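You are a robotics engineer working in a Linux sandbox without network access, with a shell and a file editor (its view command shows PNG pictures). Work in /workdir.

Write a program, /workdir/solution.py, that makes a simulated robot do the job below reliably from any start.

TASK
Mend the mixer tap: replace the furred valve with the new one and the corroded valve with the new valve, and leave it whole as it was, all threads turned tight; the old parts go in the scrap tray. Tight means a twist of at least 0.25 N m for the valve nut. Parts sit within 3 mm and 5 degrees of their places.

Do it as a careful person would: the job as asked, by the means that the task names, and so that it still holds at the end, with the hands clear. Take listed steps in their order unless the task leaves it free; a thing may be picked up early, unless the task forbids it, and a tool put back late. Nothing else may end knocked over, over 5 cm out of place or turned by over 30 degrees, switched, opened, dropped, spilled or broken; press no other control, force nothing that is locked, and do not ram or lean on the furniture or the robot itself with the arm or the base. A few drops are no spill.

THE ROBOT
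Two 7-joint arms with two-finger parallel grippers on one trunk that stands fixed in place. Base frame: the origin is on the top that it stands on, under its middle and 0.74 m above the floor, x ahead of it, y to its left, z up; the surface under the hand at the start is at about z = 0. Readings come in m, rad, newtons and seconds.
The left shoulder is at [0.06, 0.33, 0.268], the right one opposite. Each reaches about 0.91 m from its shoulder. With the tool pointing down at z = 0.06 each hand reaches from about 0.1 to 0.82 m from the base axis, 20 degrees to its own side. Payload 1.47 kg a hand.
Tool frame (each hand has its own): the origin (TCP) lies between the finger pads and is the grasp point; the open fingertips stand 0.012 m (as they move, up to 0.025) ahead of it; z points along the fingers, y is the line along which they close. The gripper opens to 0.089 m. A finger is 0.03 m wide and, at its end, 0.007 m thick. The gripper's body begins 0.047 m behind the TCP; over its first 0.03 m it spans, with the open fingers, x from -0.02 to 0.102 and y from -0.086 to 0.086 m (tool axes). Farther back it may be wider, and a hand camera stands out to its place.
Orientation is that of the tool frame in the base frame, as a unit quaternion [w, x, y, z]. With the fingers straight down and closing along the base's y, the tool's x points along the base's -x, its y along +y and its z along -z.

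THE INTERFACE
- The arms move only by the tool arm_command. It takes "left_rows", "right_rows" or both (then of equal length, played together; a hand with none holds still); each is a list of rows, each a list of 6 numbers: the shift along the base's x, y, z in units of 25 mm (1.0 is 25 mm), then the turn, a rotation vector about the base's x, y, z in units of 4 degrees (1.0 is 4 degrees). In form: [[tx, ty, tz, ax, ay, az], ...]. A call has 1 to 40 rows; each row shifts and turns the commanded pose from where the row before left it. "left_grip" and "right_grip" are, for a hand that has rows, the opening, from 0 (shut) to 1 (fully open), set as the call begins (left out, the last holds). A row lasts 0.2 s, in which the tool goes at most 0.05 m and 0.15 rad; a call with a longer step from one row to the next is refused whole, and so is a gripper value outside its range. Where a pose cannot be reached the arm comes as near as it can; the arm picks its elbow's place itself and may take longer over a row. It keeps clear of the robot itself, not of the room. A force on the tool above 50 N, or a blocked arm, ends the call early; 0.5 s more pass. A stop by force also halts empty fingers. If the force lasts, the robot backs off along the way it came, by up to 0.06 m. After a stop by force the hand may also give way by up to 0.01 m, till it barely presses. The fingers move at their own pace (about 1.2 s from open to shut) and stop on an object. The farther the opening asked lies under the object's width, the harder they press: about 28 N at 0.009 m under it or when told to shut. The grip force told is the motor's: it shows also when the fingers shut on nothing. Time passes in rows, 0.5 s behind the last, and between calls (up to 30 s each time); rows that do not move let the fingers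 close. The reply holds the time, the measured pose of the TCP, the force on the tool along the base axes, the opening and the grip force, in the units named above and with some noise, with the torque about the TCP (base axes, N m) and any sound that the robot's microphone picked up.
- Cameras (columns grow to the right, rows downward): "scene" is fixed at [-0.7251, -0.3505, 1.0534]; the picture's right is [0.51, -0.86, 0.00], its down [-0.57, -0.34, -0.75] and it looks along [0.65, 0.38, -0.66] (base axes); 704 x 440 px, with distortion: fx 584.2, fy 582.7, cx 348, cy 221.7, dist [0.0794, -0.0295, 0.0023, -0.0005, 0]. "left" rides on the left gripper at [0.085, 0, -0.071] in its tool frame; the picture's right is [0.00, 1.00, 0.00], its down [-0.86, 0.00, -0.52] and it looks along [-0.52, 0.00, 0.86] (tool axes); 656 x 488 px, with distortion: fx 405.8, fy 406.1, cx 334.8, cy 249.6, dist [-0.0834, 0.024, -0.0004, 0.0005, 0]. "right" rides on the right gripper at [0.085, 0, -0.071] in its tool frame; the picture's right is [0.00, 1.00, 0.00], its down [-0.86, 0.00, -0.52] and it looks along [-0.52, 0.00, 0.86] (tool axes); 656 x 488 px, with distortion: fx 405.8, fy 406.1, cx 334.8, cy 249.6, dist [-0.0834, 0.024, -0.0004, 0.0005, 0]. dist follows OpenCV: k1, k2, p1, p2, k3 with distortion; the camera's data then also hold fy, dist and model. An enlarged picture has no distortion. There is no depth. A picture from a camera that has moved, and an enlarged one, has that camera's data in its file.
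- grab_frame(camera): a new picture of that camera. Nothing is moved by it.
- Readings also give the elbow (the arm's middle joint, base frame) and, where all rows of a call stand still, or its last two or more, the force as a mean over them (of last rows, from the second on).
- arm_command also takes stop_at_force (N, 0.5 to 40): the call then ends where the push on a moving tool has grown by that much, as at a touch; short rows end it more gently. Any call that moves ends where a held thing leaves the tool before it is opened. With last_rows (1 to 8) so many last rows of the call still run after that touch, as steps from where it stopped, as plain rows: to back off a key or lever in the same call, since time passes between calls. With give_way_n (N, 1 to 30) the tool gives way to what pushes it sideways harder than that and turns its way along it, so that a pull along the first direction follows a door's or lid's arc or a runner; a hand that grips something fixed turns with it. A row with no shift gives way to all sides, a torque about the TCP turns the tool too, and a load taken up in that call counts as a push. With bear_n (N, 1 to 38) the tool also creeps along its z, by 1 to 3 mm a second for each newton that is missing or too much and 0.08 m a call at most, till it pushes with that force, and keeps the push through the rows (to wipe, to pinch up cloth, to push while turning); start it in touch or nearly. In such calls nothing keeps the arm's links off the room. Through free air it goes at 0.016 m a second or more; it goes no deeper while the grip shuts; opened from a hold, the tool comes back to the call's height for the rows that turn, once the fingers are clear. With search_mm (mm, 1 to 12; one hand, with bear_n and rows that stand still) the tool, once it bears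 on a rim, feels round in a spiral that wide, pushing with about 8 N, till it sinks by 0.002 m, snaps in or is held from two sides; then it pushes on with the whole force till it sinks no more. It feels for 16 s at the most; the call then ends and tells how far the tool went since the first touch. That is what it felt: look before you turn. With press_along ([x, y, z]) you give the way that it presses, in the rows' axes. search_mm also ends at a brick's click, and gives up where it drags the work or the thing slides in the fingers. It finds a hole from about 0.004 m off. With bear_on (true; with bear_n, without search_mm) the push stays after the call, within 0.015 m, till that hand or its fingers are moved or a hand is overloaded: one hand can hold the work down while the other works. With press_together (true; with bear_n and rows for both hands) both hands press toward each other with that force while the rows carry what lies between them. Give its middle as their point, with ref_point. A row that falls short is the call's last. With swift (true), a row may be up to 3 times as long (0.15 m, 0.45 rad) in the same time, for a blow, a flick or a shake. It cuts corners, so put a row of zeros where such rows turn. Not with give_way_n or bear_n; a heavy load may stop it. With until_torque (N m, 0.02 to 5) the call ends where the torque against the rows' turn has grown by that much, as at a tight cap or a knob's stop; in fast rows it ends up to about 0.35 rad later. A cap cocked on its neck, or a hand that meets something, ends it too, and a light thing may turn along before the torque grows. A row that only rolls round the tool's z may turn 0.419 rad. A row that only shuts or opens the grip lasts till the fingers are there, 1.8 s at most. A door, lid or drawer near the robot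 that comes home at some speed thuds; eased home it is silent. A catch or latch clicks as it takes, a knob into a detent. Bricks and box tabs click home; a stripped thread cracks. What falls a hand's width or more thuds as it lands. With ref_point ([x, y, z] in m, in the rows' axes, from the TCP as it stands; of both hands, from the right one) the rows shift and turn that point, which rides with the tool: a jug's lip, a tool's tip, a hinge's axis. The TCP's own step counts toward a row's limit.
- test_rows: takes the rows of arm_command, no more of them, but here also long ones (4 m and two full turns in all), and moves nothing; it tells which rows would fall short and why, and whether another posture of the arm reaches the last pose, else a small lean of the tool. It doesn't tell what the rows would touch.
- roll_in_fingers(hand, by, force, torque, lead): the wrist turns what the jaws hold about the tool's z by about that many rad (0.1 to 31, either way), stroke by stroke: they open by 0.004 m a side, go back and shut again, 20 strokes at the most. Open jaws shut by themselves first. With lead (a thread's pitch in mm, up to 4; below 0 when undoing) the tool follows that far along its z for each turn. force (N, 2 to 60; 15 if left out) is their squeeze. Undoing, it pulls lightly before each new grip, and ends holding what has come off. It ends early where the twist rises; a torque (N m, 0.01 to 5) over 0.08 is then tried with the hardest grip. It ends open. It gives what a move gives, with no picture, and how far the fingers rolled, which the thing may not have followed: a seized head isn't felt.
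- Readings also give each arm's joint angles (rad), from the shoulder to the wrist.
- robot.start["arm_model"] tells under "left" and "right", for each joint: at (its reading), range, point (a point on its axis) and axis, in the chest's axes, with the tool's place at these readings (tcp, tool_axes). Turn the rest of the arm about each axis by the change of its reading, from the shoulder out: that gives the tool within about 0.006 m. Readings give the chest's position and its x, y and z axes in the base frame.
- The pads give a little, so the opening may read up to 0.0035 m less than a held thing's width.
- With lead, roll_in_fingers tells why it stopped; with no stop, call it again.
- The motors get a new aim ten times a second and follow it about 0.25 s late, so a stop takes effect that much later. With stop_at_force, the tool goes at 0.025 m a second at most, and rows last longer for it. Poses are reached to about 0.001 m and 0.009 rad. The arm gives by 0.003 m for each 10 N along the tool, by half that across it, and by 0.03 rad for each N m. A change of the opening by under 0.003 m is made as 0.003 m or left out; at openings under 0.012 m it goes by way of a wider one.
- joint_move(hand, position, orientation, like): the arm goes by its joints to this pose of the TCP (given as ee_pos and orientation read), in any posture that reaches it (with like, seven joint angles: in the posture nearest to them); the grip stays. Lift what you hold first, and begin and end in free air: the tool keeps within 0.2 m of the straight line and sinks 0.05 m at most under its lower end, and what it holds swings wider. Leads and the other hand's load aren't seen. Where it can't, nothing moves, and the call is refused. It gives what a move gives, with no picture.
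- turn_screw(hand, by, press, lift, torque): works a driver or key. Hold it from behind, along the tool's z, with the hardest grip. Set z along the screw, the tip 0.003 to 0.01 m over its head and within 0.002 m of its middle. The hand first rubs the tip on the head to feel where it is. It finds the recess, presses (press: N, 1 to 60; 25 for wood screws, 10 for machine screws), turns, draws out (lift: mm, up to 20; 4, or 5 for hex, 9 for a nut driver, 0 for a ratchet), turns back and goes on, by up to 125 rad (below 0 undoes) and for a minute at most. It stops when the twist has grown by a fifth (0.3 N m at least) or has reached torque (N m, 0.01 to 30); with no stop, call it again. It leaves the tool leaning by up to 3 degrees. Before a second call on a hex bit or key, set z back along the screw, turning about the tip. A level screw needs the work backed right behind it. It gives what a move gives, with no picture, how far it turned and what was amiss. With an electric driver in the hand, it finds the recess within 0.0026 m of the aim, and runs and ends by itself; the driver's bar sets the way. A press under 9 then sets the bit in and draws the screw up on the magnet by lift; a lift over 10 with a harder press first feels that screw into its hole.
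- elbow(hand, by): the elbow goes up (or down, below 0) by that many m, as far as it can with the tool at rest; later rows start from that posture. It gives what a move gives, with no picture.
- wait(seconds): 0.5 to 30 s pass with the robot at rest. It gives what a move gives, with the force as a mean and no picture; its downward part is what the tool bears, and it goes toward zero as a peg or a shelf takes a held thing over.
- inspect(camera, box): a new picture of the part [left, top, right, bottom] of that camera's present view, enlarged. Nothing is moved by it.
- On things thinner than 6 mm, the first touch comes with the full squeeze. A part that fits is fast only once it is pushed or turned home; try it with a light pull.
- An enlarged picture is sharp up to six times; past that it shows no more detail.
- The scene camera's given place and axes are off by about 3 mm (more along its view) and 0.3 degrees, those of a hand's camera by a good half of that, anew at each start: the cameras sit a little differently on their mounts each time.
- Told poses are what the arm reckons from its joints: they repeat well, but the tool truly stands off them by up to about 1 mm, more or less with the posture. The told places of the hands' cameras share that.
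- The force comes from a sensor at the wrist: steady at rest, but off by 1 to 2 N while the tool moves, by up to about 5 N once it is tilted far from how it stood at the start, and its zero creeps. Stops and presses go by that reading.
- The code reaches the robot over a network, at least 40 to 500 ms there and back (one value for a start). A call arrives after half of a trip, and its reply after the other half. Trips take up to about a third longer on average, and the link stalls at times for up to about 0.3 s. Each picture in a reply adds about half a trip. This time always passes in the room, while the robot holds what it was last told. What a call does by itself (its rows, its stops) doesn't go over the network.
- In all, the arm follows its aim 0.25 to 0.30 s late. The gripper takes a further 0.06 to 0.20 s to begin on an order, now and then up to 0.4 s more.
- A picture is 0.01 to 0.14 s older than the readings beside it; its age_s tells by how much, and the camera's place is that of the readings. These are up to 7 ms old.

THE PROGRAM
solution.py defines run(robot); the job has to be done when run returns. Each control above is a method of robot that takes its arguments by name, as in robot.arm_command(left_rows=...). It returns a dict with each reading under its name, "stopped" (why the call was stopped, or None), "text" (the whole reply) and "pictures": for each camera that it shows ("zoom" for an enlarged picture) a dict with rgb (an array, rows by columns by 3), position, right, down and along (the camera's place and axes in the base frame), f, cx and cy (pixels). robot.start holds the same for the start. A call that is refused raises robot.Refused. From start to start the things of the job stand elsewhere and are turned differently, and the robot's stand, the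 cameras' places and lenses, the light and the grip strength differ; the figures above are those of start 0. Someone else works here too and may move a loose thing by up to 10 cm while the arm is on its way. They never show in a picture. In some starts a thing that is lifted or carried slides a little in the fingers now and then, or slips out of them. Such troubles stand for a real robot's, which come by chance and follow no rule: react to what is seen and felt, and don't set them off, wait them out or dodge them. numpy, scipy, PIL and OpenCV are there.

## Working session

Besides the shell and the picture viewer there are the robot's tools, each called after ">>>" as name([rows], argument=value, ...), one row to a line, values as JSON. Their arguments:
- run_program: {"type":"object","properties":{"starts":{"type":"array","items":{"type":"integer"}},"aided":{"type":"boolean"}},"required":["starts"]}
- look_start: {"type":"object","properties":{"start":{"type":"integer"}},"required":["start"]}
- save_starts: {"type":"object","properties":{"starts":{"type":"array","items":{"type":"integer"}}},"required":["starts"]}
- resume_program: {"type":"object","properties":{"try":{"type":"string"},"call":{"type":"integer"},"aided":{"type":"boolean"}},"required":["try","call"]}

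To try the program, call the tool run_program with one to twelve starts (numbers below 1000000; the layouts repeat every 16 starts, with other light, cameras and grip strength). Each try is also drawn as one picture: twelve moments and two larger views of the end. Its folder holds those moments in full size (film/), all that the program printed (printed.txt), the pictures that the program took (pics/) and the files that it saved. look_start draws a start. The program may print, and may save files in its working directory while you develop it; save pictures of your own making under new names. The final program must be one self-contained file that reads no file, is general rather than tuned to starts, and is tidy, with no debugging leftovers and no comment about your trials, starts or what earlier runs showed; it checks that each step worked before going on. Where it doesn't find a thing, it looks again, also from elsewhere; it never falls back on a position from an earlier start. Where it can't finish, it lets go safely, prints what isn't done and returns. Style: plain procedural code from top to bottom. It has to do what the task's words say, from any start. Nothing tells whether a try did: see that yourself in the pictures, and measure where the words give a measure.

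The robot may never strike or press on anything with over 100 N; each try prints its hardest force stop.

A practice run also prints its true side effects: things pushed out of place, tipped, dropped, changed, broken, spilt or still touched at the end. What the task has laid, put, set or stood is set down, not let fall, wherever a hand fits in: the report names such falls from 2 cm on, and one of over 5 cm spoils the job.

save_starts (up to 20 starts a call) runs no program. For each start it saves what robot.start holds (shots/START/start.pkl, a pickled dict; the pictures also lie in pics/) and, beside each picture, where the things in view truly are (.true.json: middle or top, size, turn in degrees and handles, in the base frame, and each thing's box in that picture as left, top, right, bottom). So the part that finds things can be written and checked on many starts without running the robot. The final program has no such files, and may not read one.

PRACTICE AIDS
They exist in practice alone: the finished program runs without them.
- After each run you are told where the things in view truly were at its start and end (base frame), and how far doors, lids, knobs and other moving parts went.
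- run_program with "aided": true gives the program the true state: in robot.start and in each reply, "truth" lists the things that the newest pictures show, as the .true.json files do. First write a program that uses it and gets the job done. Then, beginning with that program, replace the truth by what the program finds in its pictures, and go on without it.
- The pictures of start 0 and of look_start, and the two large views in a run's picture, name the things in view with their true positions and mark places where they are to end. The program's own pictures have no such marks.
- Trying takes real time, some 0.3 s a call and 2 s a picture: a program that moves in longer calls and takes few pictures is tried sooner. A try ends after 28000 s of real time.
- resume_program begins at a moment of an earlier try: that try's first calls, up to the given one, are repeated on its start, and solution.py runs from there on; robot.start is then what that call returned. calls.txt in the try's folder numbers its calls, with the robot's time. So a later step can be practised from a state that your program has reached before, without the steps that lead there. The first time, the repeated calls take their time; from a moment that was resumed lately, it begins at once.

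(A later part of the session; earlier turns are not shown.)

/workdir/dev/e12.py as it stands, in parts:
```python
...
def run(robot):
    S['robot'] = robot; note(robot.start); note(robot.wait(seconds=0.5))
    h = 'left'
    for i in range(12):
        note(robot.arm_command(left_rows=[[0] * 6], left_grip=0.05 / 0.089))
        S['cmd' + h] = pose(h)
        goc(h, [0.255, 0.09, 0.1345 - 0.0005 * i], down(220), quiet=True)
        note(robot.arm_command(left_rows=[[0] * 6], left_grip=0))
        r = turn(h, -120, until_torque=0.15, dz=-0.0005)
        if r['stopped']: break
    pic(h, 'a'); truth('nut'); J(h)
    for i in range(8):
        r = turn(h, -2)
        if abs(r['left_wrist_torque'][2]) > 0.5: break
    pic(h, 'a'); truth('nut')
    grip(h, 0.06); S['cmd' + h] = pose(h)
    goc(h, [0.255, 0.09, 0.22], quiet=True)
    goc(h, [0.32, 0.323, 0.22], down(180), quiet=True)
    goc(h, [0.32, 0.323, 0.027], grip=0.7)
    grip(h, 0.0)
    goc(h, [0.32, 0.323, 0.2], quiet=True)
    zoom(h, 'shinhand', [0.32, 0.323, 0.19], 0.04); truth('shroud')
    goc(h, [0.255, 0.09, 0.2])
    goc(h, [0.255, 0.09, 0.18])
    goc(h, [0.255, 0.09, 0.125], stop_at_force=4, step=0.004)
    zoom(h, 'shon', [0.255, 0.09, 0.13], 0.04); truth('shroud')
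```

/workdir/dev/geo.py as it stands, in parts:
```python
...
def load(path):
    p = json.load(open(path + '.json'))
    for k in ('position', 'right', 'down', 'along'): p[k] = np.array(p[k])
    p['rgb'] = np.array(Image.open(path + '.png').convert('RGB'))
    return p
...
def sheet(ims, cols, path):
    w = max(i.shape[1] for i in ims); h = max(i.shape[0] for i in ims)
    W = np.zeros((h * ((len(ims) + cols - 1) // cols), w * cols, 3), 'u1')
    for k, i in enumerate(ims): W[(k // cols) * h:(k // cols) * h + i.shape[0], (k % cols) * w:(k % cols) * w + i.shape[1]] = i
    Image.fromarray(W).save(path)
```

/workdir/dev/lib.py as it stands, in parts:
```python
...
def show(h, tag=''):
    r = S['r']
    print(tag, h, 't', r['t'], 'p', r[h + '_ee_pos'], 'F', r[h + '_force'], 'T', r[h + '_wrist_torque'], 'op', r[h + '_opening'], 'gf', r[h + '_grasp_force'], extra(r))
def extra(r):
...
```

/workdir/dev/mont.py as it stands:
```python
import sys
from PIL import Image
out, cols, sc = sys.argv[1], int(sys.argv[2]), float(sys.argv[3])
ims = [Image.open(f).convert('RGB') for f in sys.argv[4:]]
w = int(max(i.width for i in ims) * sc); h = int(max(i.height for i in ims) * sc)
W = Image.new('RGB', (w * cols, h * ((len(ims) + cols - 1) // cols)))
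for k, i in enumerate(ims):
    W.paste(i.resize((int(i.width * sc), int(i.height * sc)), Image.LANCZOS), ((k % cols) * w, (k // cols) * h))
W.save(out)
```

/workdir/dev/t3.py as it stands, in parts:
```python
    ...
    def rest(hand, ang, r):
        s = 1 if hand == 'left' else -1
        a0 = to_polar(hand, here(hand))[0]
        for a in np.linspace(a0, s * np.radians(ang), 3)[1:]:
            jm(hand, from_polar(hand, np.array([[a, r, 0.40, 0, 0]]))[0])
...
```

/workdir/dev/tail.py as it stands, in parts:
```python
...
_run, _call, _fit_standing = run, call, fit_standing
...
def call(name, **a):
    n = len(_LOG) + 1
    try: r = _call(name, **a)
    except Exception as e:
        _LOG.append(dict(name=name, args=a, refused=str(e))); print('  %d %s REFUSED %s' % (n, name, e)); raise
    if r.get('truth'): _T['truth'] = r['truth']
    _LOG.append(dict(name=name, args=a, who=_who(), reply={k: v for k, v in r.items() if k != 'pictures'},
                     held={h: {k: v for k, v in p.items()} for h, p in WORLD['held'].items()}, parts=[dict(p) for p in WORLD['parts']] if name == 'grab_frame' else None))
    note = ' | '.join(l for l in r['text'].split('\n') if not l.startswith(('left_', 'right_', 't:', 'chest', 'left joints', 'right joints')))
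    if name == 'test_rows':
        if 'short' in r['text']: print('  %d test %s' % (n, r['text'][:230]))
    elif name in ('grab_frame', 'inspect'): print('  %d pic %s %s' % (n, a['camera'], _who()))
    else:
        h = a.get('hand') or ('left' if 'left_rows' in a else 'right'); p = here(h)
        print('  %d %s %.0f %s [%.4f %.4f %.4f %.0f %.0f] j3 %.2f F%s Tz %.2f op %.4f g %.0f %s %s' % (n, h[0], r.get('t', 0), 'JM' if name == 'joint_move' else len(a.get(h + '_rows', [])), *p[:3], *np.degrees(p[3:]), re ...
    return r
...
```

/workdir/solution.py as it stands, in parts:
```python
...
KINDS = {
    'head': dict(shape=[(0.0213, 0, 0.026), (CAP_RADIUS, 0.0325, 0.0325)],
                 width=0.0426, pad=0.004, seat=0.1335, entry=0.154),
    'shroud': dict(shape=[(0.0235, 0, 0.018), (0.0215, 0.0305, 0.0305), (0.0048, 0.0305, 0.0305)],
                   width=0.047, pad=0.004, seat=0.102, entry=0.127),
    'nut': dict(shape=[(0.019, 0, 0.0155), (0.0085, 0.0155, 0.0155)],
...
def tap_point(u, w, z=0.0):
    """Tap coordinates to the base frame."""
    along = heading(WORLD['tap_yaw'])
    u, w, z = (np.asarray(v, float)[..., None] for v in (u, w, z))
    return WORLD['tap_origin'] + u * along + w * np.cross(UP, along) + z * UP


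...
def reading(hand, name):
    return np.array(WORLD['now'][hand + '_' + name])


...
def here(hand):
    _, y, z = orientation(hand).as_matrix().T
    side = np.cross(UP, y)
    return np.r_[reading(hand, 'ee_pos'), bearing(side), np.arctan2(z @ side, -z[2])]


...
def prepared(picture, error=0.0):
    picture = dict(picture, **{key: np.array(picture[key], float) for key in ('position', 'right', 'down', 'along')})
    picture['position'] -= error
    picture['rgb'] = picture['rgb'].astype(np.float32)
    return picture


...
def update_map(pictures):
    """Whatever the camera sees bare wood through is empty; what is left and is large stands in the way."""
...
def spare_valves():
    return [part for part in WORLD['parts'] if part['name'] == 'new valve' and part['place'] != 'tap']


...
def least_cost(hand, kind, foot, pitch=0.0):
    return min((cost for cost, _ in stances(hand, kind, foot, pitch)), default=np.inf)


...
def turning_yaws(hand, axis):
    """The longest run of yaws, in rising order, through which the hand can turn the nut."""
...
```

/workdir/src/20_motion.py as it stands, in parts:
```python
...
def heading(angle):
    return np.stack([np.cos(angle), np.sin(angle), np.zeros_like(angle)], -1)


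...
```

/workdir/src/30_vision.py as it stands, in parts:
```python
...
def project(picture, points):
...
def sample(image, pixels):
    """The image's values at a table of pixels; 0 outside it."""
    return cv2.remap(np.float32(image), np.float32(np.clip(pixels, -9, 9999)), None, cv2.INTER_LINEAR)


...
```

```bash
cd /workdir && c() { grep -v '^\s*$' runs/024_start$1/printed.txt | sed -n "$2" | cut -c1-165; }; echo == 8; c 8 '191,230p'; echo == 9; c 9 '139,150p'; echo == 3;  grep -v '^\s*$' runs/024_start3/printed.txt | grep -B9 -A12 "cold head was not" | cut -c1-165
```

```text
== 8
  244 pic right _inhand<pick_up<fetch<fit
   INHAND gripped hot nut true mid [ 0.  -0.6 20.4] thought [-0.1  0.  20.6] tilt 0 valve nut
  245 r 432 2 [0.1205 0.1217 0.0741 90 0] j3 0.05 F[-0.1, 0.1, -0.5] Tz 0.01 op 0.0388 g 28 straight<pick_up<fetch<fit 
  247 r 435 7 [0.1206 0.1218 0.2802 90 0] j3 0.09 F[0.2, 0.1, 0.2] Tz 0.01 op 0.0252 g 2 travel<carry_over<put_on<screw_on heard: thud | stopped in row 7 (right hand
the hot nut slipped out of the fingers
  249 r 440 11 [0.1211 0.0855 0.2258 90 31] j3 0.01 F[-0.2, 0.0, 0.1] Tz -0.01 op 0.0887 g 0 travel<view<seek 
  250 pic right snap<view<seek
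   FIT hot nut [0.0647 0.0979 0.    ] score 1.05 truth ('valve nut', [0.064, 0.097, 0.008], 180)
  252 r 446 12 [0.0647 0.0982 0.0902 90 -0] j3 0.25 F[-0.1, 0.2, 0.3] Tz 0.01 op 0.0541 g 0 travel<go_over<pick_up<fetch 
  254 pic right snap<pick_up<fetch<fit
   FIT hot nut [0.0642 0.0972 0.    ] score 0.74 truth ('valve nut', [0.064, 0.097, 0.008], 180)
  255 r 448 1 [0.0639 0.0969 0.0902 90 -0] j3 0.25 F[-0.1, 0.2, 0.3] Tz 0.01 op 0.0541 g 0 straight<pick_up<fetch<fit 
  256 r 453 22 [0.0637 0.0972 0.0294 90 0] j3 0.18 F[-0.1, 0.1, 0.2] Tz 0.01 op 0.0541 g 0 feel_down<close_on<pick_up<fetch 
  257 r 454 1 [0.0637 0.0972 0.0296 90 0] j3 0.18 F[-0.1, 0.3, 0.1] Tz 0.02 op 0.0541 g 0 settle<close_on<pick_up<fetch 
  258 r 455 1 [0.0647 0.0975 0.0296 90 0] j3 0.18 F[0.0, 0.1, 0.2] Tz 0.01 op 0.0541 g 0 settle<close_on<pick_up<fetch 
  259 r 456 1 [0.0646 0.0975 0.0296 90 0] j3 0.18 F[0.0, 0.1, 0.2] Tz 0.01 op 0.0541 g 0 settle<close_on<pick_up<fetch 
  260 r 458 1 [0.0645 0.0975 0.0296 90 0] j3 0.18 F[-0.1, -0.1, 0.2] Tz 0.01 op 0.0384 g 28 set_jaws<close_on<pick_up<fetch 
  261 pic right _inhand<pick_up<fetch<fit
   INHAND gripped hot nut true mid [-0.5 -0.6 21.6] thought [-0.3  0.  21.8] tilt 180 valve nut
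  262 r 460 2 [0.0639 0.0971 0.0742 90 -0] j3 0.21 F[-0.1, 0.0, -0.5] Tz 0.01 op 0.0384 g 28 straight<pick_up<fetch<fit 
  264 r 463 8 [0.0642 0.0969 0.2802 90 -0] j3 0.24 F[-0.2, 0.1, -0.5] Tz 0.00 op 0.0384 g 28 travel<carry_over<put_on<screw_on 
  265 r 467 JM [0.2821 0.0352 0.2794 -159 -0] j3 -0.05 F[-0.3, 0.1, -0.5] Tz 0.01 op 0.0384 g 28 travel<carry_over<put_on<screw_on 
  267 r 470 6 [0.2544 -0.0095 0.2106 -159 0] j3 0.03 F[-0.3, 0.2, -0.3] Tz 0.01 op 0.0384 g 28 travel<carry_over<put_on<screw_on 
  269 pic right _inhand<put_on<screw_on<fit
   INHAND arrived hot nut true mid [-0.8  0.4 20.6] thought [-0.3  0.  21.8] tilt 179 valve nut
  270 r 476 22 [0.2544 -0.0099 0.1512 -158 -0] j3 0.03 F[-0.2, 0.1, -0.4] Tz 0.02 op 0.0384 g 27 feel_down<put_on<screw_on<fit 
  271 r 477 1 [0.2544 -0.0099 0.1514 -158 -0] j3 0.03 F[-0.1, 0.3, -0.3] Tz 0.02 op 0.0384 g 27 settle<put_on<screw_on<fit 
  272 r 478 1 [0.2544 -0.0099 0.1513 -158 -0] j3 0.03 F[-0.2, 0.1, -0.4] Tz 0.02 op 0.0384 g 28 settle<put_on<screw_on<fit 
  273 r 480 1 [0.2542 -0.0089 0.1511 -158 -0] j3 0.03 F[0.1, -0.5, -0.4] Tz 0.01 op 0.0384 g 28 settle<put_on<screw_on<fit 
  274 r 482 14 [0.2553 -0.0090 0.1437 -158 0] j3 0.03 F[-0.3, -0.1, 0.7] Tz 0.01 op 0.0384 g 28 feel_down<put_on<screw_on<fit stopped in row 6 (right hand): the forc
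  275 r 484 12 [0.2552 -0.0089 0.1438 -158 -0] j3 0.04 F[-0.4, 0.0, 0.6] Tz 0.01 op 0.0384 g 28 feel_down<put_on<screw_on<fit stopped in row 5 (right hand): the forc
  276 r 490 3 [0.2532 -0.0109 0.1437 -159 -1] j3 0.04 F[0.1, 0.2, 0.3] Tz 0.01 op 0.0384 g 28 put_on<screw_on<fit the right tool went since the first touch: [-0.0019
  277 r 492 12 [0.2533 -0.0100 0.1434 -159 -1] j3 0.04 F[-0.2, 0.5, 0.4] Tz 0.01 op 0.0384 g 28 feel_down<put_on<screw_on<fit stopped in row 5 (right hand): the forc
  278 r 494 12 [0.2535 -0.0108 0.1436 -159 -1] j3 0.04 F[-0.3, 0.1, 0.8] Tz 0.01 op 0.0384 g 28 feel_down<put_on<screw_on<fit stopped in row 5 (right hand): the forc
not finished: the nut does not go onto its thread
cpu 8
== 9
  178 pic right snap<park<strip
  179 r 304 4 [0.1498 0.0506 0.0748 150 0] j3 0.07 F[0.1, 0.6, -1.3] Tz 0.01 op 0.0389 g 28 straight<park<strip 
  180 r 306 20 [0.1503 0.0505 0.0518 150 0] j3 0.07 F[-0.2, 0.2, -0.4] Tz 0.00 op 0.0000 g 7 feel_down<set_down<park<strip stopped in row 5 (right hand): the held th
the hot nut slipped out of the fingers
  182 r 311 13 [0.1813 0.0323 0.2250 150 31] j3 -0.23 F[0.6, -0.7, -1.3] Tz -0.01 op 0.0888 g 0 travel<view<seek 
  183 pic right snap<view<seek
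   FIT hot nut [0.1512 0.0508 0.    ] score 1.37 truth ('valve nut', [0.15, 0.051, 0.008], 0)
  185 r 318 21 [0.2625 0.1645 0.2293 75 -15] j3 0.26 F[-0.1, -0.4, -1.3] Tz 0.04 op 0.0324 g 0 travel<go_over<pull_off<scrap 
  187 r 325 27 [0.2547 0.1437 0.1448 75 -15] j3 0.26 F[0.2, -0.2, -1.1] Tz 0.02 op 0.0324 g 0 feel_down<close_on<pull_off<scrap 
  188 r 326 1 [0.2560 0.1433 0.1453 75 -15] j3 0.26 F[0.2, -0.1, -1.3] Tz 0.03 op 0.0324 g 0 settle<close_on<pull_off<scrap 
  189 r 327 1 [0.2559 0.1433 0.1453 75 -15] j3 0.26 F[0.0, -0.2, -1.2] Tz 0.04 op 0.0161 g 28 set_jaws<close_on<pull_off<scrap 
  190 pic right _inhand<pull_off<scrap
== 3
  629 l 1126 JM [0.4002 -0.1405 0.2208 -75 0] j3 -0.01 F[-1.4, -0.2, -0.3] Tz 0.02 op 0.0588 g 0 travel<go_over<pick_up<fetch 
  631 l 1128 6 [0.4001 -0.1405 0.1069 -75 -0] j3 0.00 F[-1.7, 0.0, -0.1] Tz 0.02 op 0.0588 g 0 travel<go_over<pick_up<fetch 
  633 pic left snap<pick_up<fetch<fit
   FIT cold head [ 0.3996 -0.1397  0.    ] score 1.41 truth ('cold tap head', [0.398, -0.14, 0.016], 0)
  634 l 1130 1 [0.3998 -0.1397 0.1078 -75 0] j3 0.00 F[-1.4, 0.5, 0.4] Tz 0.03 op 0.0588 g 0 straight<pick_up<fetch<fit 
  635 l 1136 25 [0.3996 -0.1393 0.0286 -75 -0] j3 -0.02 F[-1.8, 0.1, 0.3] Tz 0.02 op 0.0588 g 0 feel_down<close_on<pick_up<fetch 
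  636 l 1138 1 [0.3997 -0.1395 0.0288 -75 -0] j3 -0.02 F[-1.9, 0.2, 0.2] Tz 0.02 op 0.0000 g 21 set_jaws<close_on<pick_up<fetch 
  637 l 1140 1 [0.3997 -0.1394 0.0288 -75 -0] j3 -0.02 F[-2.0, -0.1, 0.2] Tz 0.02 op 0.0588 g 0 set_jaws<close_on<pick_up<fetch 
  638 l 1141 3 [0.3987 -0.1398 0.1068 -75 -0] j3 -0.01 F[-1.7, 0.0, -0.5] Tz 0.02 op 0.0588 g 0 straight<close_on<pick_up<fetch 
the cold head was not between the fingers
  640 l 1145 12 [0.4002 -0.1030 0.2256 -90 31] j3 0.11 F[-2.1, 0.2, -0.4] Tz 0.17 op 0.0888 g 0 travel<view<seek 
  641 pic left snap<view<seek
   FIT cold head [ 0.4697 -0.1424  0.    ] score 1.44 truth ('cold tap head', [0.469, -0.143, 0.016], 0)
  643 l 1152 23 [0.4701 -0.1426 0.1078 180 0] j3 0.13 F[-1.7, 0.3, 0.1] Tz 0.02 op 0.0588 g 0 travel<go_over<pick_up<fetch 
  645 pic left snap<pick_up<fetch<fit
   FIT cold head [ 0.4695 -0.1428  0.    ] score 1.47 truth ('cold tap head', [0.469, -0.143, 0.016], 0)
  646 l 1154 1 [0.4693 -0.1437 0.1083 180 -0] j3 0.13 F[-1.8, -0.1, 0.0] Tz 0.01 op 0.0588 g 0 straight<pick_up<fetch<fit 
  647 l 1160 26 [0.4692 -0.1417 0.0283 -180 0] j3 0.14 F[-2.0, -0.4, 0.3] Tz 0.02 op 0.0588 g 0 feel_down<close_on<pick_up<fetch 
  648 l 1161 1 [0.4692 -0.1417 0.0285 -180 0] j3 0.14 F[-1.8, -0.3, 0.2] Tz 0.02 op 0.0588 g 0 settle<close_on<pick_up<fetch 
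  649 l 1162 1 [0.4699 -0.1427 0.0286 -180 0] j3 0.14 F[-1.6, 0.1, 0.3] Tz 0.02 op 0.0588 g 0 settle<close_on<pick_up<fetch 
  650 l 1164 1 [0.4698 -0.1426 0.0285 -180 0] j3 0.14 F[-1.9, 0.1, 0.5] Tz 0.02 op 0.0428 g 27 set_jaws<close_on<pick_up<fetch 
  651 pic left _inhand<pick_up<fetch<fit
```

```bash
cd /workdir && cat > dev/rest.py <<'E'
import pickle,sys,numpy as np,json
sys.path.insert(0,'/workdir')
import solution as S
from scipy import ndimage
from PIL import Image
np.set_printoptions(suppress=True,precision=3,linewidth=200)
def restore(run):
    D=pickle.load(open(f'/workdir/runs/{run}/log.pkl','rb')); W=S.WORLD; W.clear(); W.update(D['world'])
    if 'heights' in W: S.update_map([])
    return D
def pic(run,n,err=0.0):
    import glob
    f=glob.glob(f'/workdir/runs/{run}/pics/{n:03d}_*.json')[0]
    p=json.load(open(f)); p['rgb']=np.array(Image.open(f[:-5]+'.png').convert('RGB'))
    return S.prepared(p,err)
E
cat > dev/b4.py <<'E'
from rest import *
for s in (0,1,2,4,7,9,12):
    D=restore(f'024_start{s}'); W=S.WORLD
    print('==',s,'L',S.here('left'),S.reading('left','joint angles')[:3],'R',S.here('right'))
    for v in S.spare_valves():
        print('  valve',v['foot'],v['place'])
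        for h in S.HANDS: print('     ',h,np.array([S.least_cost(h,'valve',v['foot'],p) for p in S.PITCHES]))
    if s==1:
        for h in S.HANDS: print(h,[S.least_cost(h,k,S.tap_point(0.09,0,S.KINDS[k]['seat'])) for k in S.KINDS],len(S.turning_yaws(h,S.tap_point(0.09,0))))
E
cd dev && python3 b4.py; cd ..; grep -v '^\s*$' runs/024_start12/printed.txt | grep -B2 -A6 "not where" | cut -c1-150; python3 dev/mont.py /tmp/m.png 2 1 runs/024_start8/pics/250_right.png runs/024_start8/pics/254_right.png runs/024_start10/pics/147_left.png runs/024_start9/pics/183_right.png
```

```text
== 0 L [-0.148  0.729  0.381 -2.272  0.001] [-1.96  -0.082 -0.084] R [0.154 0.189 0.211 1.571 0.001]
  valve [0.255 0.36  0.   ] bench
      left [  inf 0.925 0.846 1.563 1.527 2.186]
      right [  inf 0.791 0.978 1.504 1.637 2.161]
  valve [0.263 0.542 0.   ] bench
      left [0.081 0.881 0.887 1.55  1.568 2.18 ]
      right [inf inf inf inf inf inf]
== 1 L [-0.158  0.747  0.38   2.177  0.005] [-1.958 -0.016 -0.093] R [ 0.203 -0.111  0.243  1.568 -0.   ]
  valve [ 0.271 -0.134  0.   ] bench
      left [inf inf inf inf inf inf]
      right [inf inf inf inf inf inf]
left [np.float64(0.30110950404126685), np.float64(1.902532948698212), np.float64(1.910504781719795), np.float64(0.9418388047553489)] 19
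right [np.float64(0.7054744569848538), inf, inf, inf] 0
== 2 L [ 0.501  0.167  0.38  -1.052  0.001] [ 0.492 -0.01  -0.138] R [ 0.772 -0.165  0.14   0.521  0.493]
  valve [0.12  0.024 0.   ] bench
      left [  inf 2.693 2.544 2.526 2.608 3.062]
      right [2.106 2.322 2.02  2.536 2.598 3.072]
  valve [ 0.461 -0.166  0.   ] bench
      left [6.582   inf 5.703   inf   inf   inf]
      right [6.698   inf 5.036 6.181 5.052 5.528]
== 4 L [ 0.228 -0.204  0.145 -1.569 -0.003] [1.045 0.393 0.255] R [0.419 0.008 0.42  1.436 0.001]
  valve [0.153 0.154 0.   ] bench
      left [  inf 1.545 2.387 1.85  2.231 2.598]
      right [0.137 1.235 0.905 1.852 1.628 2.85 ]
== 7 L [ 0.21  -0.406  0.144 -1.833  0.262] [1.244 0.969 0.188] R [ 0.013  0.19   0.42  -2.094 -0.002]
  valve [0.025 0.214 0.   ] bench
      left [  inf   inf   inf 3.292 1.685 2.406]
      right [  inf 3.245 1.164 2.487 1.816 2.56 ]
== 9 L [ 0.138 -0.206  0.145  1.313 -0.004] [1.241 0.325 0.202] R [ 0.271 -0.118  0.42   0.394 -0.002]
  valve [0.094 0.23  0.   ] bench
      left [  inf   inf   inf   inf 1.873 4.412]
      right [  inf   inf 1.17  7.145 1.958 4.131]
== 12 L [0.323 0.025 0.227 1.572 0.279] [ 0.773 -0.044  0.175] R [ 0.397 -0.285  0.38  -0.208  0.   ]
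  valve [0.193 0.099 0.   ] bench
      left [inf inf inf inf inf inf]
      right [inf inf inf inf inf inf]
  171 pic right snap<pick_up<fetch<fit
   FIT new valve [0.1307 0.1904 0.    ] score 0.91 truth ('new valve', [0.13, 0.19, 0.033], 0)
the new valve is not where it was
  173 r 266 10 [0.1336 0.1334 0.3802 30 -0] j3 0.10 F[0.2, -0.2, 0.2] Tz 0.00 op 0.0315 g 0 make_room<travel<view<seek 
  174 r 268 JM [0.3932 0.0010 0.3798 -6 -0] j3 -0.17 F[0.4, 0.1, 0.1] Tz 0.01 op 0.0315 g 0 make_room<travel<view<seek 
  176 r 269 2 [0.3913 0.0033 0.3798 -6 0] j3 -0.17 F[0.1, -0.5, 0.1] Tz 0.00 op 0.0315 g 0 make_room<travel<view<seek 
  178 l 271 9 [0.0082 0.5253 0.3802 92 0] j3 -0.10 F[0.0, 0.1, -0.2] Tz 0.00 op 0.0889 g 0 travel<view<seek 
  179 l 273 JM [0.1608 0.5051 0.3801 76 -0] j3 -0.01 F[0.3, -0.1, -0.5] Tz 0.00 op 0.0889 g 0 travel<view<seek 
  180 l 274 JM [0.2549 0.3830 0.3799 60 0] j3 0.01 F[0.0, 0.3, 0.0] Tz 0.00 op 0.0889 g 0 travel<view<seek 
--
  561 pic left snap<pick_up<fetch<fit
   FIT new valve [0.1085 0.0215 0.    ] score 0.09 truth ('new valve', [0.13, 0.19, 0.033], 0)
the new valve is not where it was
  563 r 852 2 [0.3801 -0.2135 0.3801 1 0] j3 0.00 F[-0.1, -0.4, 0.1] Tz 0.01 op 0.0581 g 0 make_room<travel<view<seek 
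  564 r 853 JM [0.3462 -0.1464 0.3801 13 -0] j3 0.02 F[-0.2, -0.5, 0.1] Tz 0.02 op 0.0581 g 0 make_room<travel<view<seek 
  566 r 855 3 [0.3474 -0.1479 0.3800 13 -0] j3 0.01 F[-0.1, -0.3, 0.1] Tz 0.00 op 0.0581 g 0 make_room<travel<view<seek 
  568 l 856 5 [0.1299 -0.0252 0.2255 15 0] j3 0.59 F[-0.5, 0.1, 0.3] Tz 0.00 op 0.0889 g 0 travel<view<seek 
  569 l 858 JM [0.1053 -0.0291 0.2256 60 0] j3 0.06 F[-0.3, 0.2, 0.1] Tz -0.01 op 0.0889 g 0 travel<view<seek 
  571 l 861 7 [0.1061 -0.0292 0.2253 60 31] j3 0.22 F[-0.4, 0.4, 0.0] Tz -0.05 op 0.0889 g 0 travel<view<seek Traceback (most recent call last):
  File "/workdir/dev/mont.py", line 4, in <module>
    ims = [Image.open(f).convert('RGB') for f in sys.argv[4:]]
           ~~~~~~~~~~^^^
    fp = builtins.open(filename, "rb")
FileNotFoundError: [Errno 2] No such file or directory: 'runs/024_start8/pics/250_right.png'
```

View /tmp/m.png

```text
The path /tmp/m.png does not exist. Please provide a valid path.
```

```bash
cd /workdir && ls runs/024_start8/pics | grep png | tail -8 | tr '\n' ' '; ls runs/024_start10/pics | grep png | tail -12| tr '\n' ' '; ls runs/024_start9/pics | grep png | tr '\n' ' '; head -5 runs/024_start8/calls.txt; wc -l runs/024_start8/calls.txt
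```

```text
264_right.png 270_right.png 282_right.png 286_right.png 292_right.png 297_right.png 304_right.png 313_right.png 054_left.png 058_left.png 069_left.png 075_left.png 079_left.png 082_left.png 090_left.png 101_left.png 108_left.png 179_left.png 183_left.png 192_left.png 000_left.png 000_right.png 000_scene.png 013_right.png 017_left.png 030_left.png 037_right.png 053_left.png 070_right.png 080_right.png 084_right.png 095_right.png 112_right.png 128_right.png 138_right.png 214_right.png 219_right.png 227_right.png 233_right.png 237_right.png 255_right.png 263_right.png 279_right.png 294_right.png 301_right.png 307_right.png 376_right.png 383_right.png 391_right.png 409_right.png 413_right.png 421_right.png 466_left.png 469_left.png 473_left.png 480_left.png 494_left.png 510_left.png 519_left.png 578_left.png 589_left.png 599_left.png 608_left.png 1 0.5 s test_rows
2 2.0 s arm_command
3 3.8 s joint_move
4 4.2 s test_rows
5 5.9 s arm_command
278 runs/024_start8/calls.txt
```

```bash
cd /workdir && python3 - <<'E'
p='dev/rest.py'; s=open(p).read()
s=s[:s.index('def pic(')]+'''import glob,functools
@functools.lru_cache(None)
def picfiles(run):
    L=pickle.load(open(f'/workdir/runs/{run}/log.pkl','rb'))['log']
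    ns=[i+1 for i,e in enumerate(L) if e['name'] in ('grab_frame','inspect') and 'reply' in e]
    fs=sorted((f for f in glob.glob(f'/workdir/runs/{run}/pics/*.png') if '/000_' not in f),key=lambda f:int(f.split('/')[-1].split('_')[0]))
    assert len(ns)==len(fs),(len(ns),len(fs))
    return dict(zip(ns,fs))
def pic(run,n,err=0.0):
    f=picfiles(run)[n]
    p=json.load(open(f[:-4]+'.json')); p['rgb']=np.array(Image.open(f).convert('RGB'))
    return S.prepared(p,err)
def mont(items,cols,path='/tmp/m.png',scale=1):
    import cv2
    ims=[cv2.resize(np.uint8(pic(*i)['rgb']) if isinstance(i,tuple) else np.uint8(i),None,fx=scale,fy=scale,interpolation=cv2.INTER_AREA if scale<1 else cv2.INTER_CUBIC) for i in items]
    import geo; geo.sheet(ims,cols,path)
'''
open(p,'w').write(s)
E
cd dev && python3 -c "
from rest import *
mont([('024_start8',250),('024_start8',254),('024_start10',147),('024_start9',183)],2)"
```

```text
(no output)
```

View /tmp/m.png

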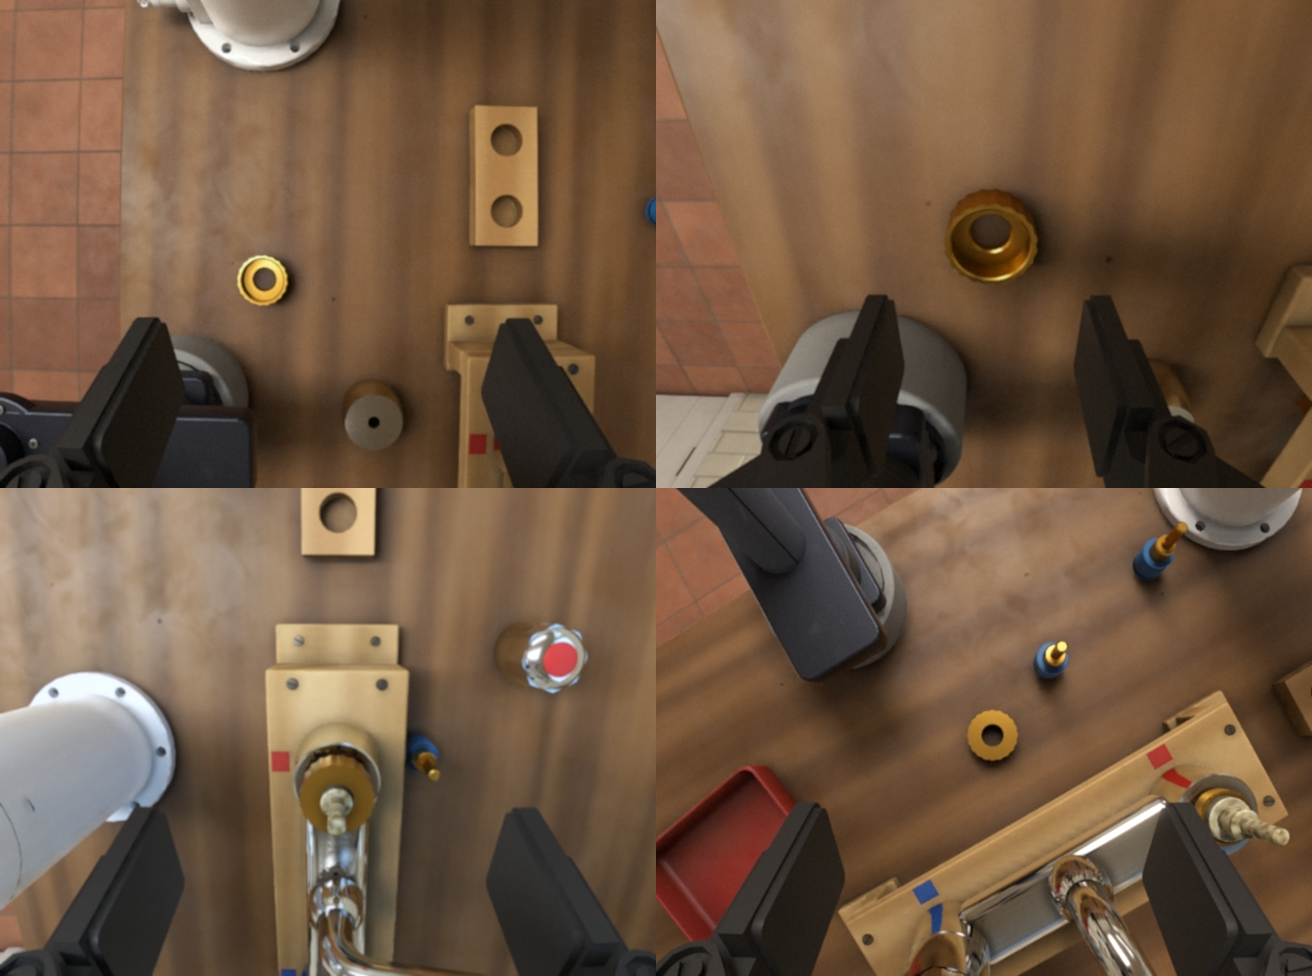

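```bash
cd /workdir/dev && cat > b5.py <<'E'
from rest import *
import re,collections
C=collections.Counter()
for s in (1,3,4,7,9,12,14):
    L=pickle.load(open(f'../runs/024_start{s}/log.pkl','rb'))['log']
    tr=[]
    for e in L:
        if 'reply' not in e: continue
        t=e['reply']['text']
        for l in t.split('\n'):
            if not l.startswith(('left_','right_','t:','chest','left joints','right joints')) and e['name']!='test_rows': C[re.sub(r'-?[\d.]+','#',l).replace('left hand','H').replace('right hand','H')[:230]]+=1
        if e['name']=='arm_command' and e['who'].startswith('turn<screw_on'):
            h='left' if 'left_rows' in e['args'] else 'right'; r=e['reply']
            tr.append(('*' if len(e['args'][h+'_rows'])>2 else '')+'%.2f'%r[h+'_wrist_torque'][2]+('/%.0f'%r[h+'_grasp_force'] if len(tr)==0 else ''))
    print(s,' '.join(tr))
for k,v in C.most_common(): print(v,k)
E
python3 b5.py; grep -h "snap$\|heard: snap" ../runs/024*/printed.txt | grep press | cut -c1-100
```

```text
1 *0.04/28 *0.05 *-0.04 *0.04 *-0.03 0.04 0.06 0.10 0.04 0.06 0.19 0.20 0.04 0.18 0.30 0.21 0.23
3 *0.04/27 *-0.04 *0.03 *0.04 *-0.03 0.05 0.05 0.04 -0.01 0.09 0.08 0.11 0.16 0.16 0.15 0.19 0.26 *0.04 *0.05 *0.05 *0.06 *0.03 *0.06 *0.06 0.16 0.12 0.12 0.26 0.24 0.32 0.30 0.28 0.32 0.24 0.26 0.33
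4 *0.04/28 *0.01 *0.05 *0.05 *-0.31 0.28 0.38
7 *0.06/27 *0.04 *0.05 *0.01 *-0.02 0.05 0.10 -0.06 -0.03 0.08 0.09 0.04 0.26 0.15 0.14 0.08 0.32
9 *0.04/27 *0.04 *0.04 *0.04 *0.04 *0.05 *0.18 *-0.03 0.03 0.04 0.00 0.05 0.10 0.03 0.13 0.06 0.13 0.14 0.26 0.20
12 *0.03/27 *0.05 *0.02 *-0.03 *-0.23 0.30 0.34 0.28 0.37
14 *0.03/27 *0.04 *0.04 *0.03 *0.04 *0.04 *0.04 *0.00 -0.08 -0.06 -0.04 0.13 0.19 0.22 0.12 0.16 0.07 0.13 0.24 0.37 *0.06 *-0.03 *0.04 *-0.02 *-0.19 0.04 0.24 0.32 0.10 0.18 0.40
521 head pan, tilt: [#, #]
303 taken
88 stopped in row # (H): the force on the tool changed by as much as was asked; the commanded pose now lies on the row's line, as far along as the tool got
13 heard: pop
9 stopped in row # (H): the torque grew by the amount asked; the commanded pose is now the measured one
9 heard: snap
1 stopped in row # (H): the held thing left the tool; the commanded pose is now the measured one
  349 r 525 2 [0.2058 -0.1098 0.1901 90 0] j3 0.01 F[-5.9, -11.0, 27.2] Tz 0.01 op 0.0000 g 22 press
  385 r 589 2 [0.2556 0.0917 0.1902 45 -0] j3 0.09 F[-6.7, -12.3, 30.7] Tz -0.01 op 0.0000 g 22 pres
  405 r 747 2 [0.2535 0.1916 0.1902 45 0] j3 0.06 F[-2.5, -6.9, 17.0] Tz -0.01 op 0.0000 g 22 press_
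  696 l 1321 2 [0.2557 0.0094 0.1900 -90 0] j3 0.07 F[-2.8, 7.3, 19.0] Tz 0.02 op 0.0000 g 22 press_
  297 r 544 2 [0.2548 0.0434 0.1904 45 -0] j3 0.09 F[-5.9, -7.2, 22.6] Tz 0.00 op 0.0000 g 22 press_
  677 l 1208 2 [0.2565 -0.1409 0.1895 -45 0] j3 0.06 F[-5.7, 8.2, 20.4] Tz 0.04 op 0.0000 g 22 press
  339 r 519 2 [0.2556 0.1399 0.1904 45 0] j3 0.09 F[-1.7, -5.6, 17.9] Tz 0.02 op 0.0000 g 22 press_h
  315 r 492 2 [0.2054 -0.0092 0.1902 45 -0] j3 0.08 F[-4.7, -11.2, 28.4] Tz 0.02 op 0.0000 g 22 pres
  388 r 667 2 [0.2560 0.1404 0.1904 45 0] j3 0.09 F[-4.2, -7.5, 20.5] Tz 0.01 op 0.0000 g 22 press_h
```

```bash
cd /workdir/dev && cat > b6.py <<'E'
from rest import *
import cv2
ims=[]
for s in (1,3,4,7,9,12,14):
    run=f'024_start{s}'; L=pickle.load(open(f'../runs/{run}/log.pkl','rb'))['log']
    for i,e in enumerate(L):
        if e['name']=='grab_frame' and e['who'].startswith('snap<pick_up'):
            p=pic(run,i+1); 
            for t in e['reply']['truth']:
                if 'head' in t['name'] and t['centre'][2]<0.05:
                    c=np.array(t['centre']); px=S.project(p,c)
                    if abs(px[0]-330)<50 and 150<px[1]<350:
                        part=dict(kind='head',colour='red' if 'hot' in t['name'] else 'blue')
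                        f,sc=S._fit_standing(p,part,c*[1,1,0],0.005)
                        ang=np.linspace(0,2*np.pi,96,endpoint=False)
                        out=[]
                        for z in (0.02,0.023,0.026,0.029):
                          for r in (0.017,0.019,0.021):
                            v=S.sample(p['rgb'][...,2],S.project(p,f+z*S.UP+r*S.heading(ang))[None])[0]
                            h=(np.log(v+20)*np.exp(8j*ang)).mean()
                            out.append('%5.1f/%2.0f'%((np.degrees(np.angle(h))/8-t['yaw']+22.5)%45-22.5,abs(h)*100))
                        print(s,' '.join(out))
                        x,y=px.astype(int); ims.append(cv2.resize(p['rgb'][y-80:y+80,x-80:x+80],None,fx=2,fy=2,interpolation=cv2.INTER_CUBIC).clip(0,255))
mont(ims[:8],4)
E
python3 b6.py
```

```text
1 -17.8/ 2  21.2/ 4  -3.8/ 2 -17.0/ 3 -14.0/ 3 -21.3/ 5  -5.5/ 5 -15.1/ 2 -21.8/ 9  -7.6/ 3  15.6/ 2 -20.9/ 5
3  -1.8/ 3 -21.8/ 6  -5.9/ 3 -14.6/ 6 -15.9/ 7  21.8/ 6 -14.9/ 6 -13.3/ 3 -21.8/10 -18.6/ 4  22.4/ 6 -18.4/ 6
3 -20.3/ 5 -16.2/ 9   4.1/ 7 -12.5/ 3  14.7/ 3  22.4/ 5  -6.7/ 2  -5.5/ 1 -22.4/12   9.0/ 2  21.7/ 4 -21.3/ 4
3  20.2/ 2  17.0/ 3 -19.9/ 5 -22.3/ 2  17.5/ 2  19.4/ 7 -18.3/ 3 -13.4/ 1  22.0/11 -20.0/ 4  19.1/ 5  19.5/ 5
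4   1.3/ 0 -16.3/ 4   3.2/ 2 -19.1/ 1 -20.0/ 3  21.8/ 7 -11.1/ 1   1.2/ 2  21.8/11 -11.9/ 2 -21.4/ 4  18.4/ 5
7  -4.3/ 3  19.4/ 8  -3.6/ 4 -12.1/ 4 -17.9/ 6  22.0/ 8 -15.0/ 5  15.7/ 3 -22.4/10  22.4/ 6 -21.6/ 7 -19.9/ 5
9  -5.4/ 4  21.6/ 2  -6.7/ 5 -12.5/ 5 -10.1/ 5 -20.9/ 6 -13.2/ 4 -11.7/ 3  22.4/10 -19.9/ 3 -22.0/ 4 -19.7/ 6
12  10.2/ 5  18.2/ 3   4.4/ 2   1.4/ 3 -19.8/ 1  20.3/11 -12.8/ 2  22.5/ 1  22.4/11 -12.6/ 3 -11.6/ 1 -21.4/ 2
14 -22.0/ 2 -20.5/ 2 -18.2/ 4 -22.2/ 2 -16.8/ 3 -20.8/10  12.3/ 3 -18.3/ 3  22.3/17  10.0/ 4 -21.2/ 6  21.9/ 7
14  -9.4/ 5 -20.6/ 7 -13.8/ 1  -8.4/ 4  22.0/ 2 -21.6/ 7  -7.2/ 3  -6.2/ 1  21.5/12 -20.3/ 1  16.0/ 2  13.7/ 4
```

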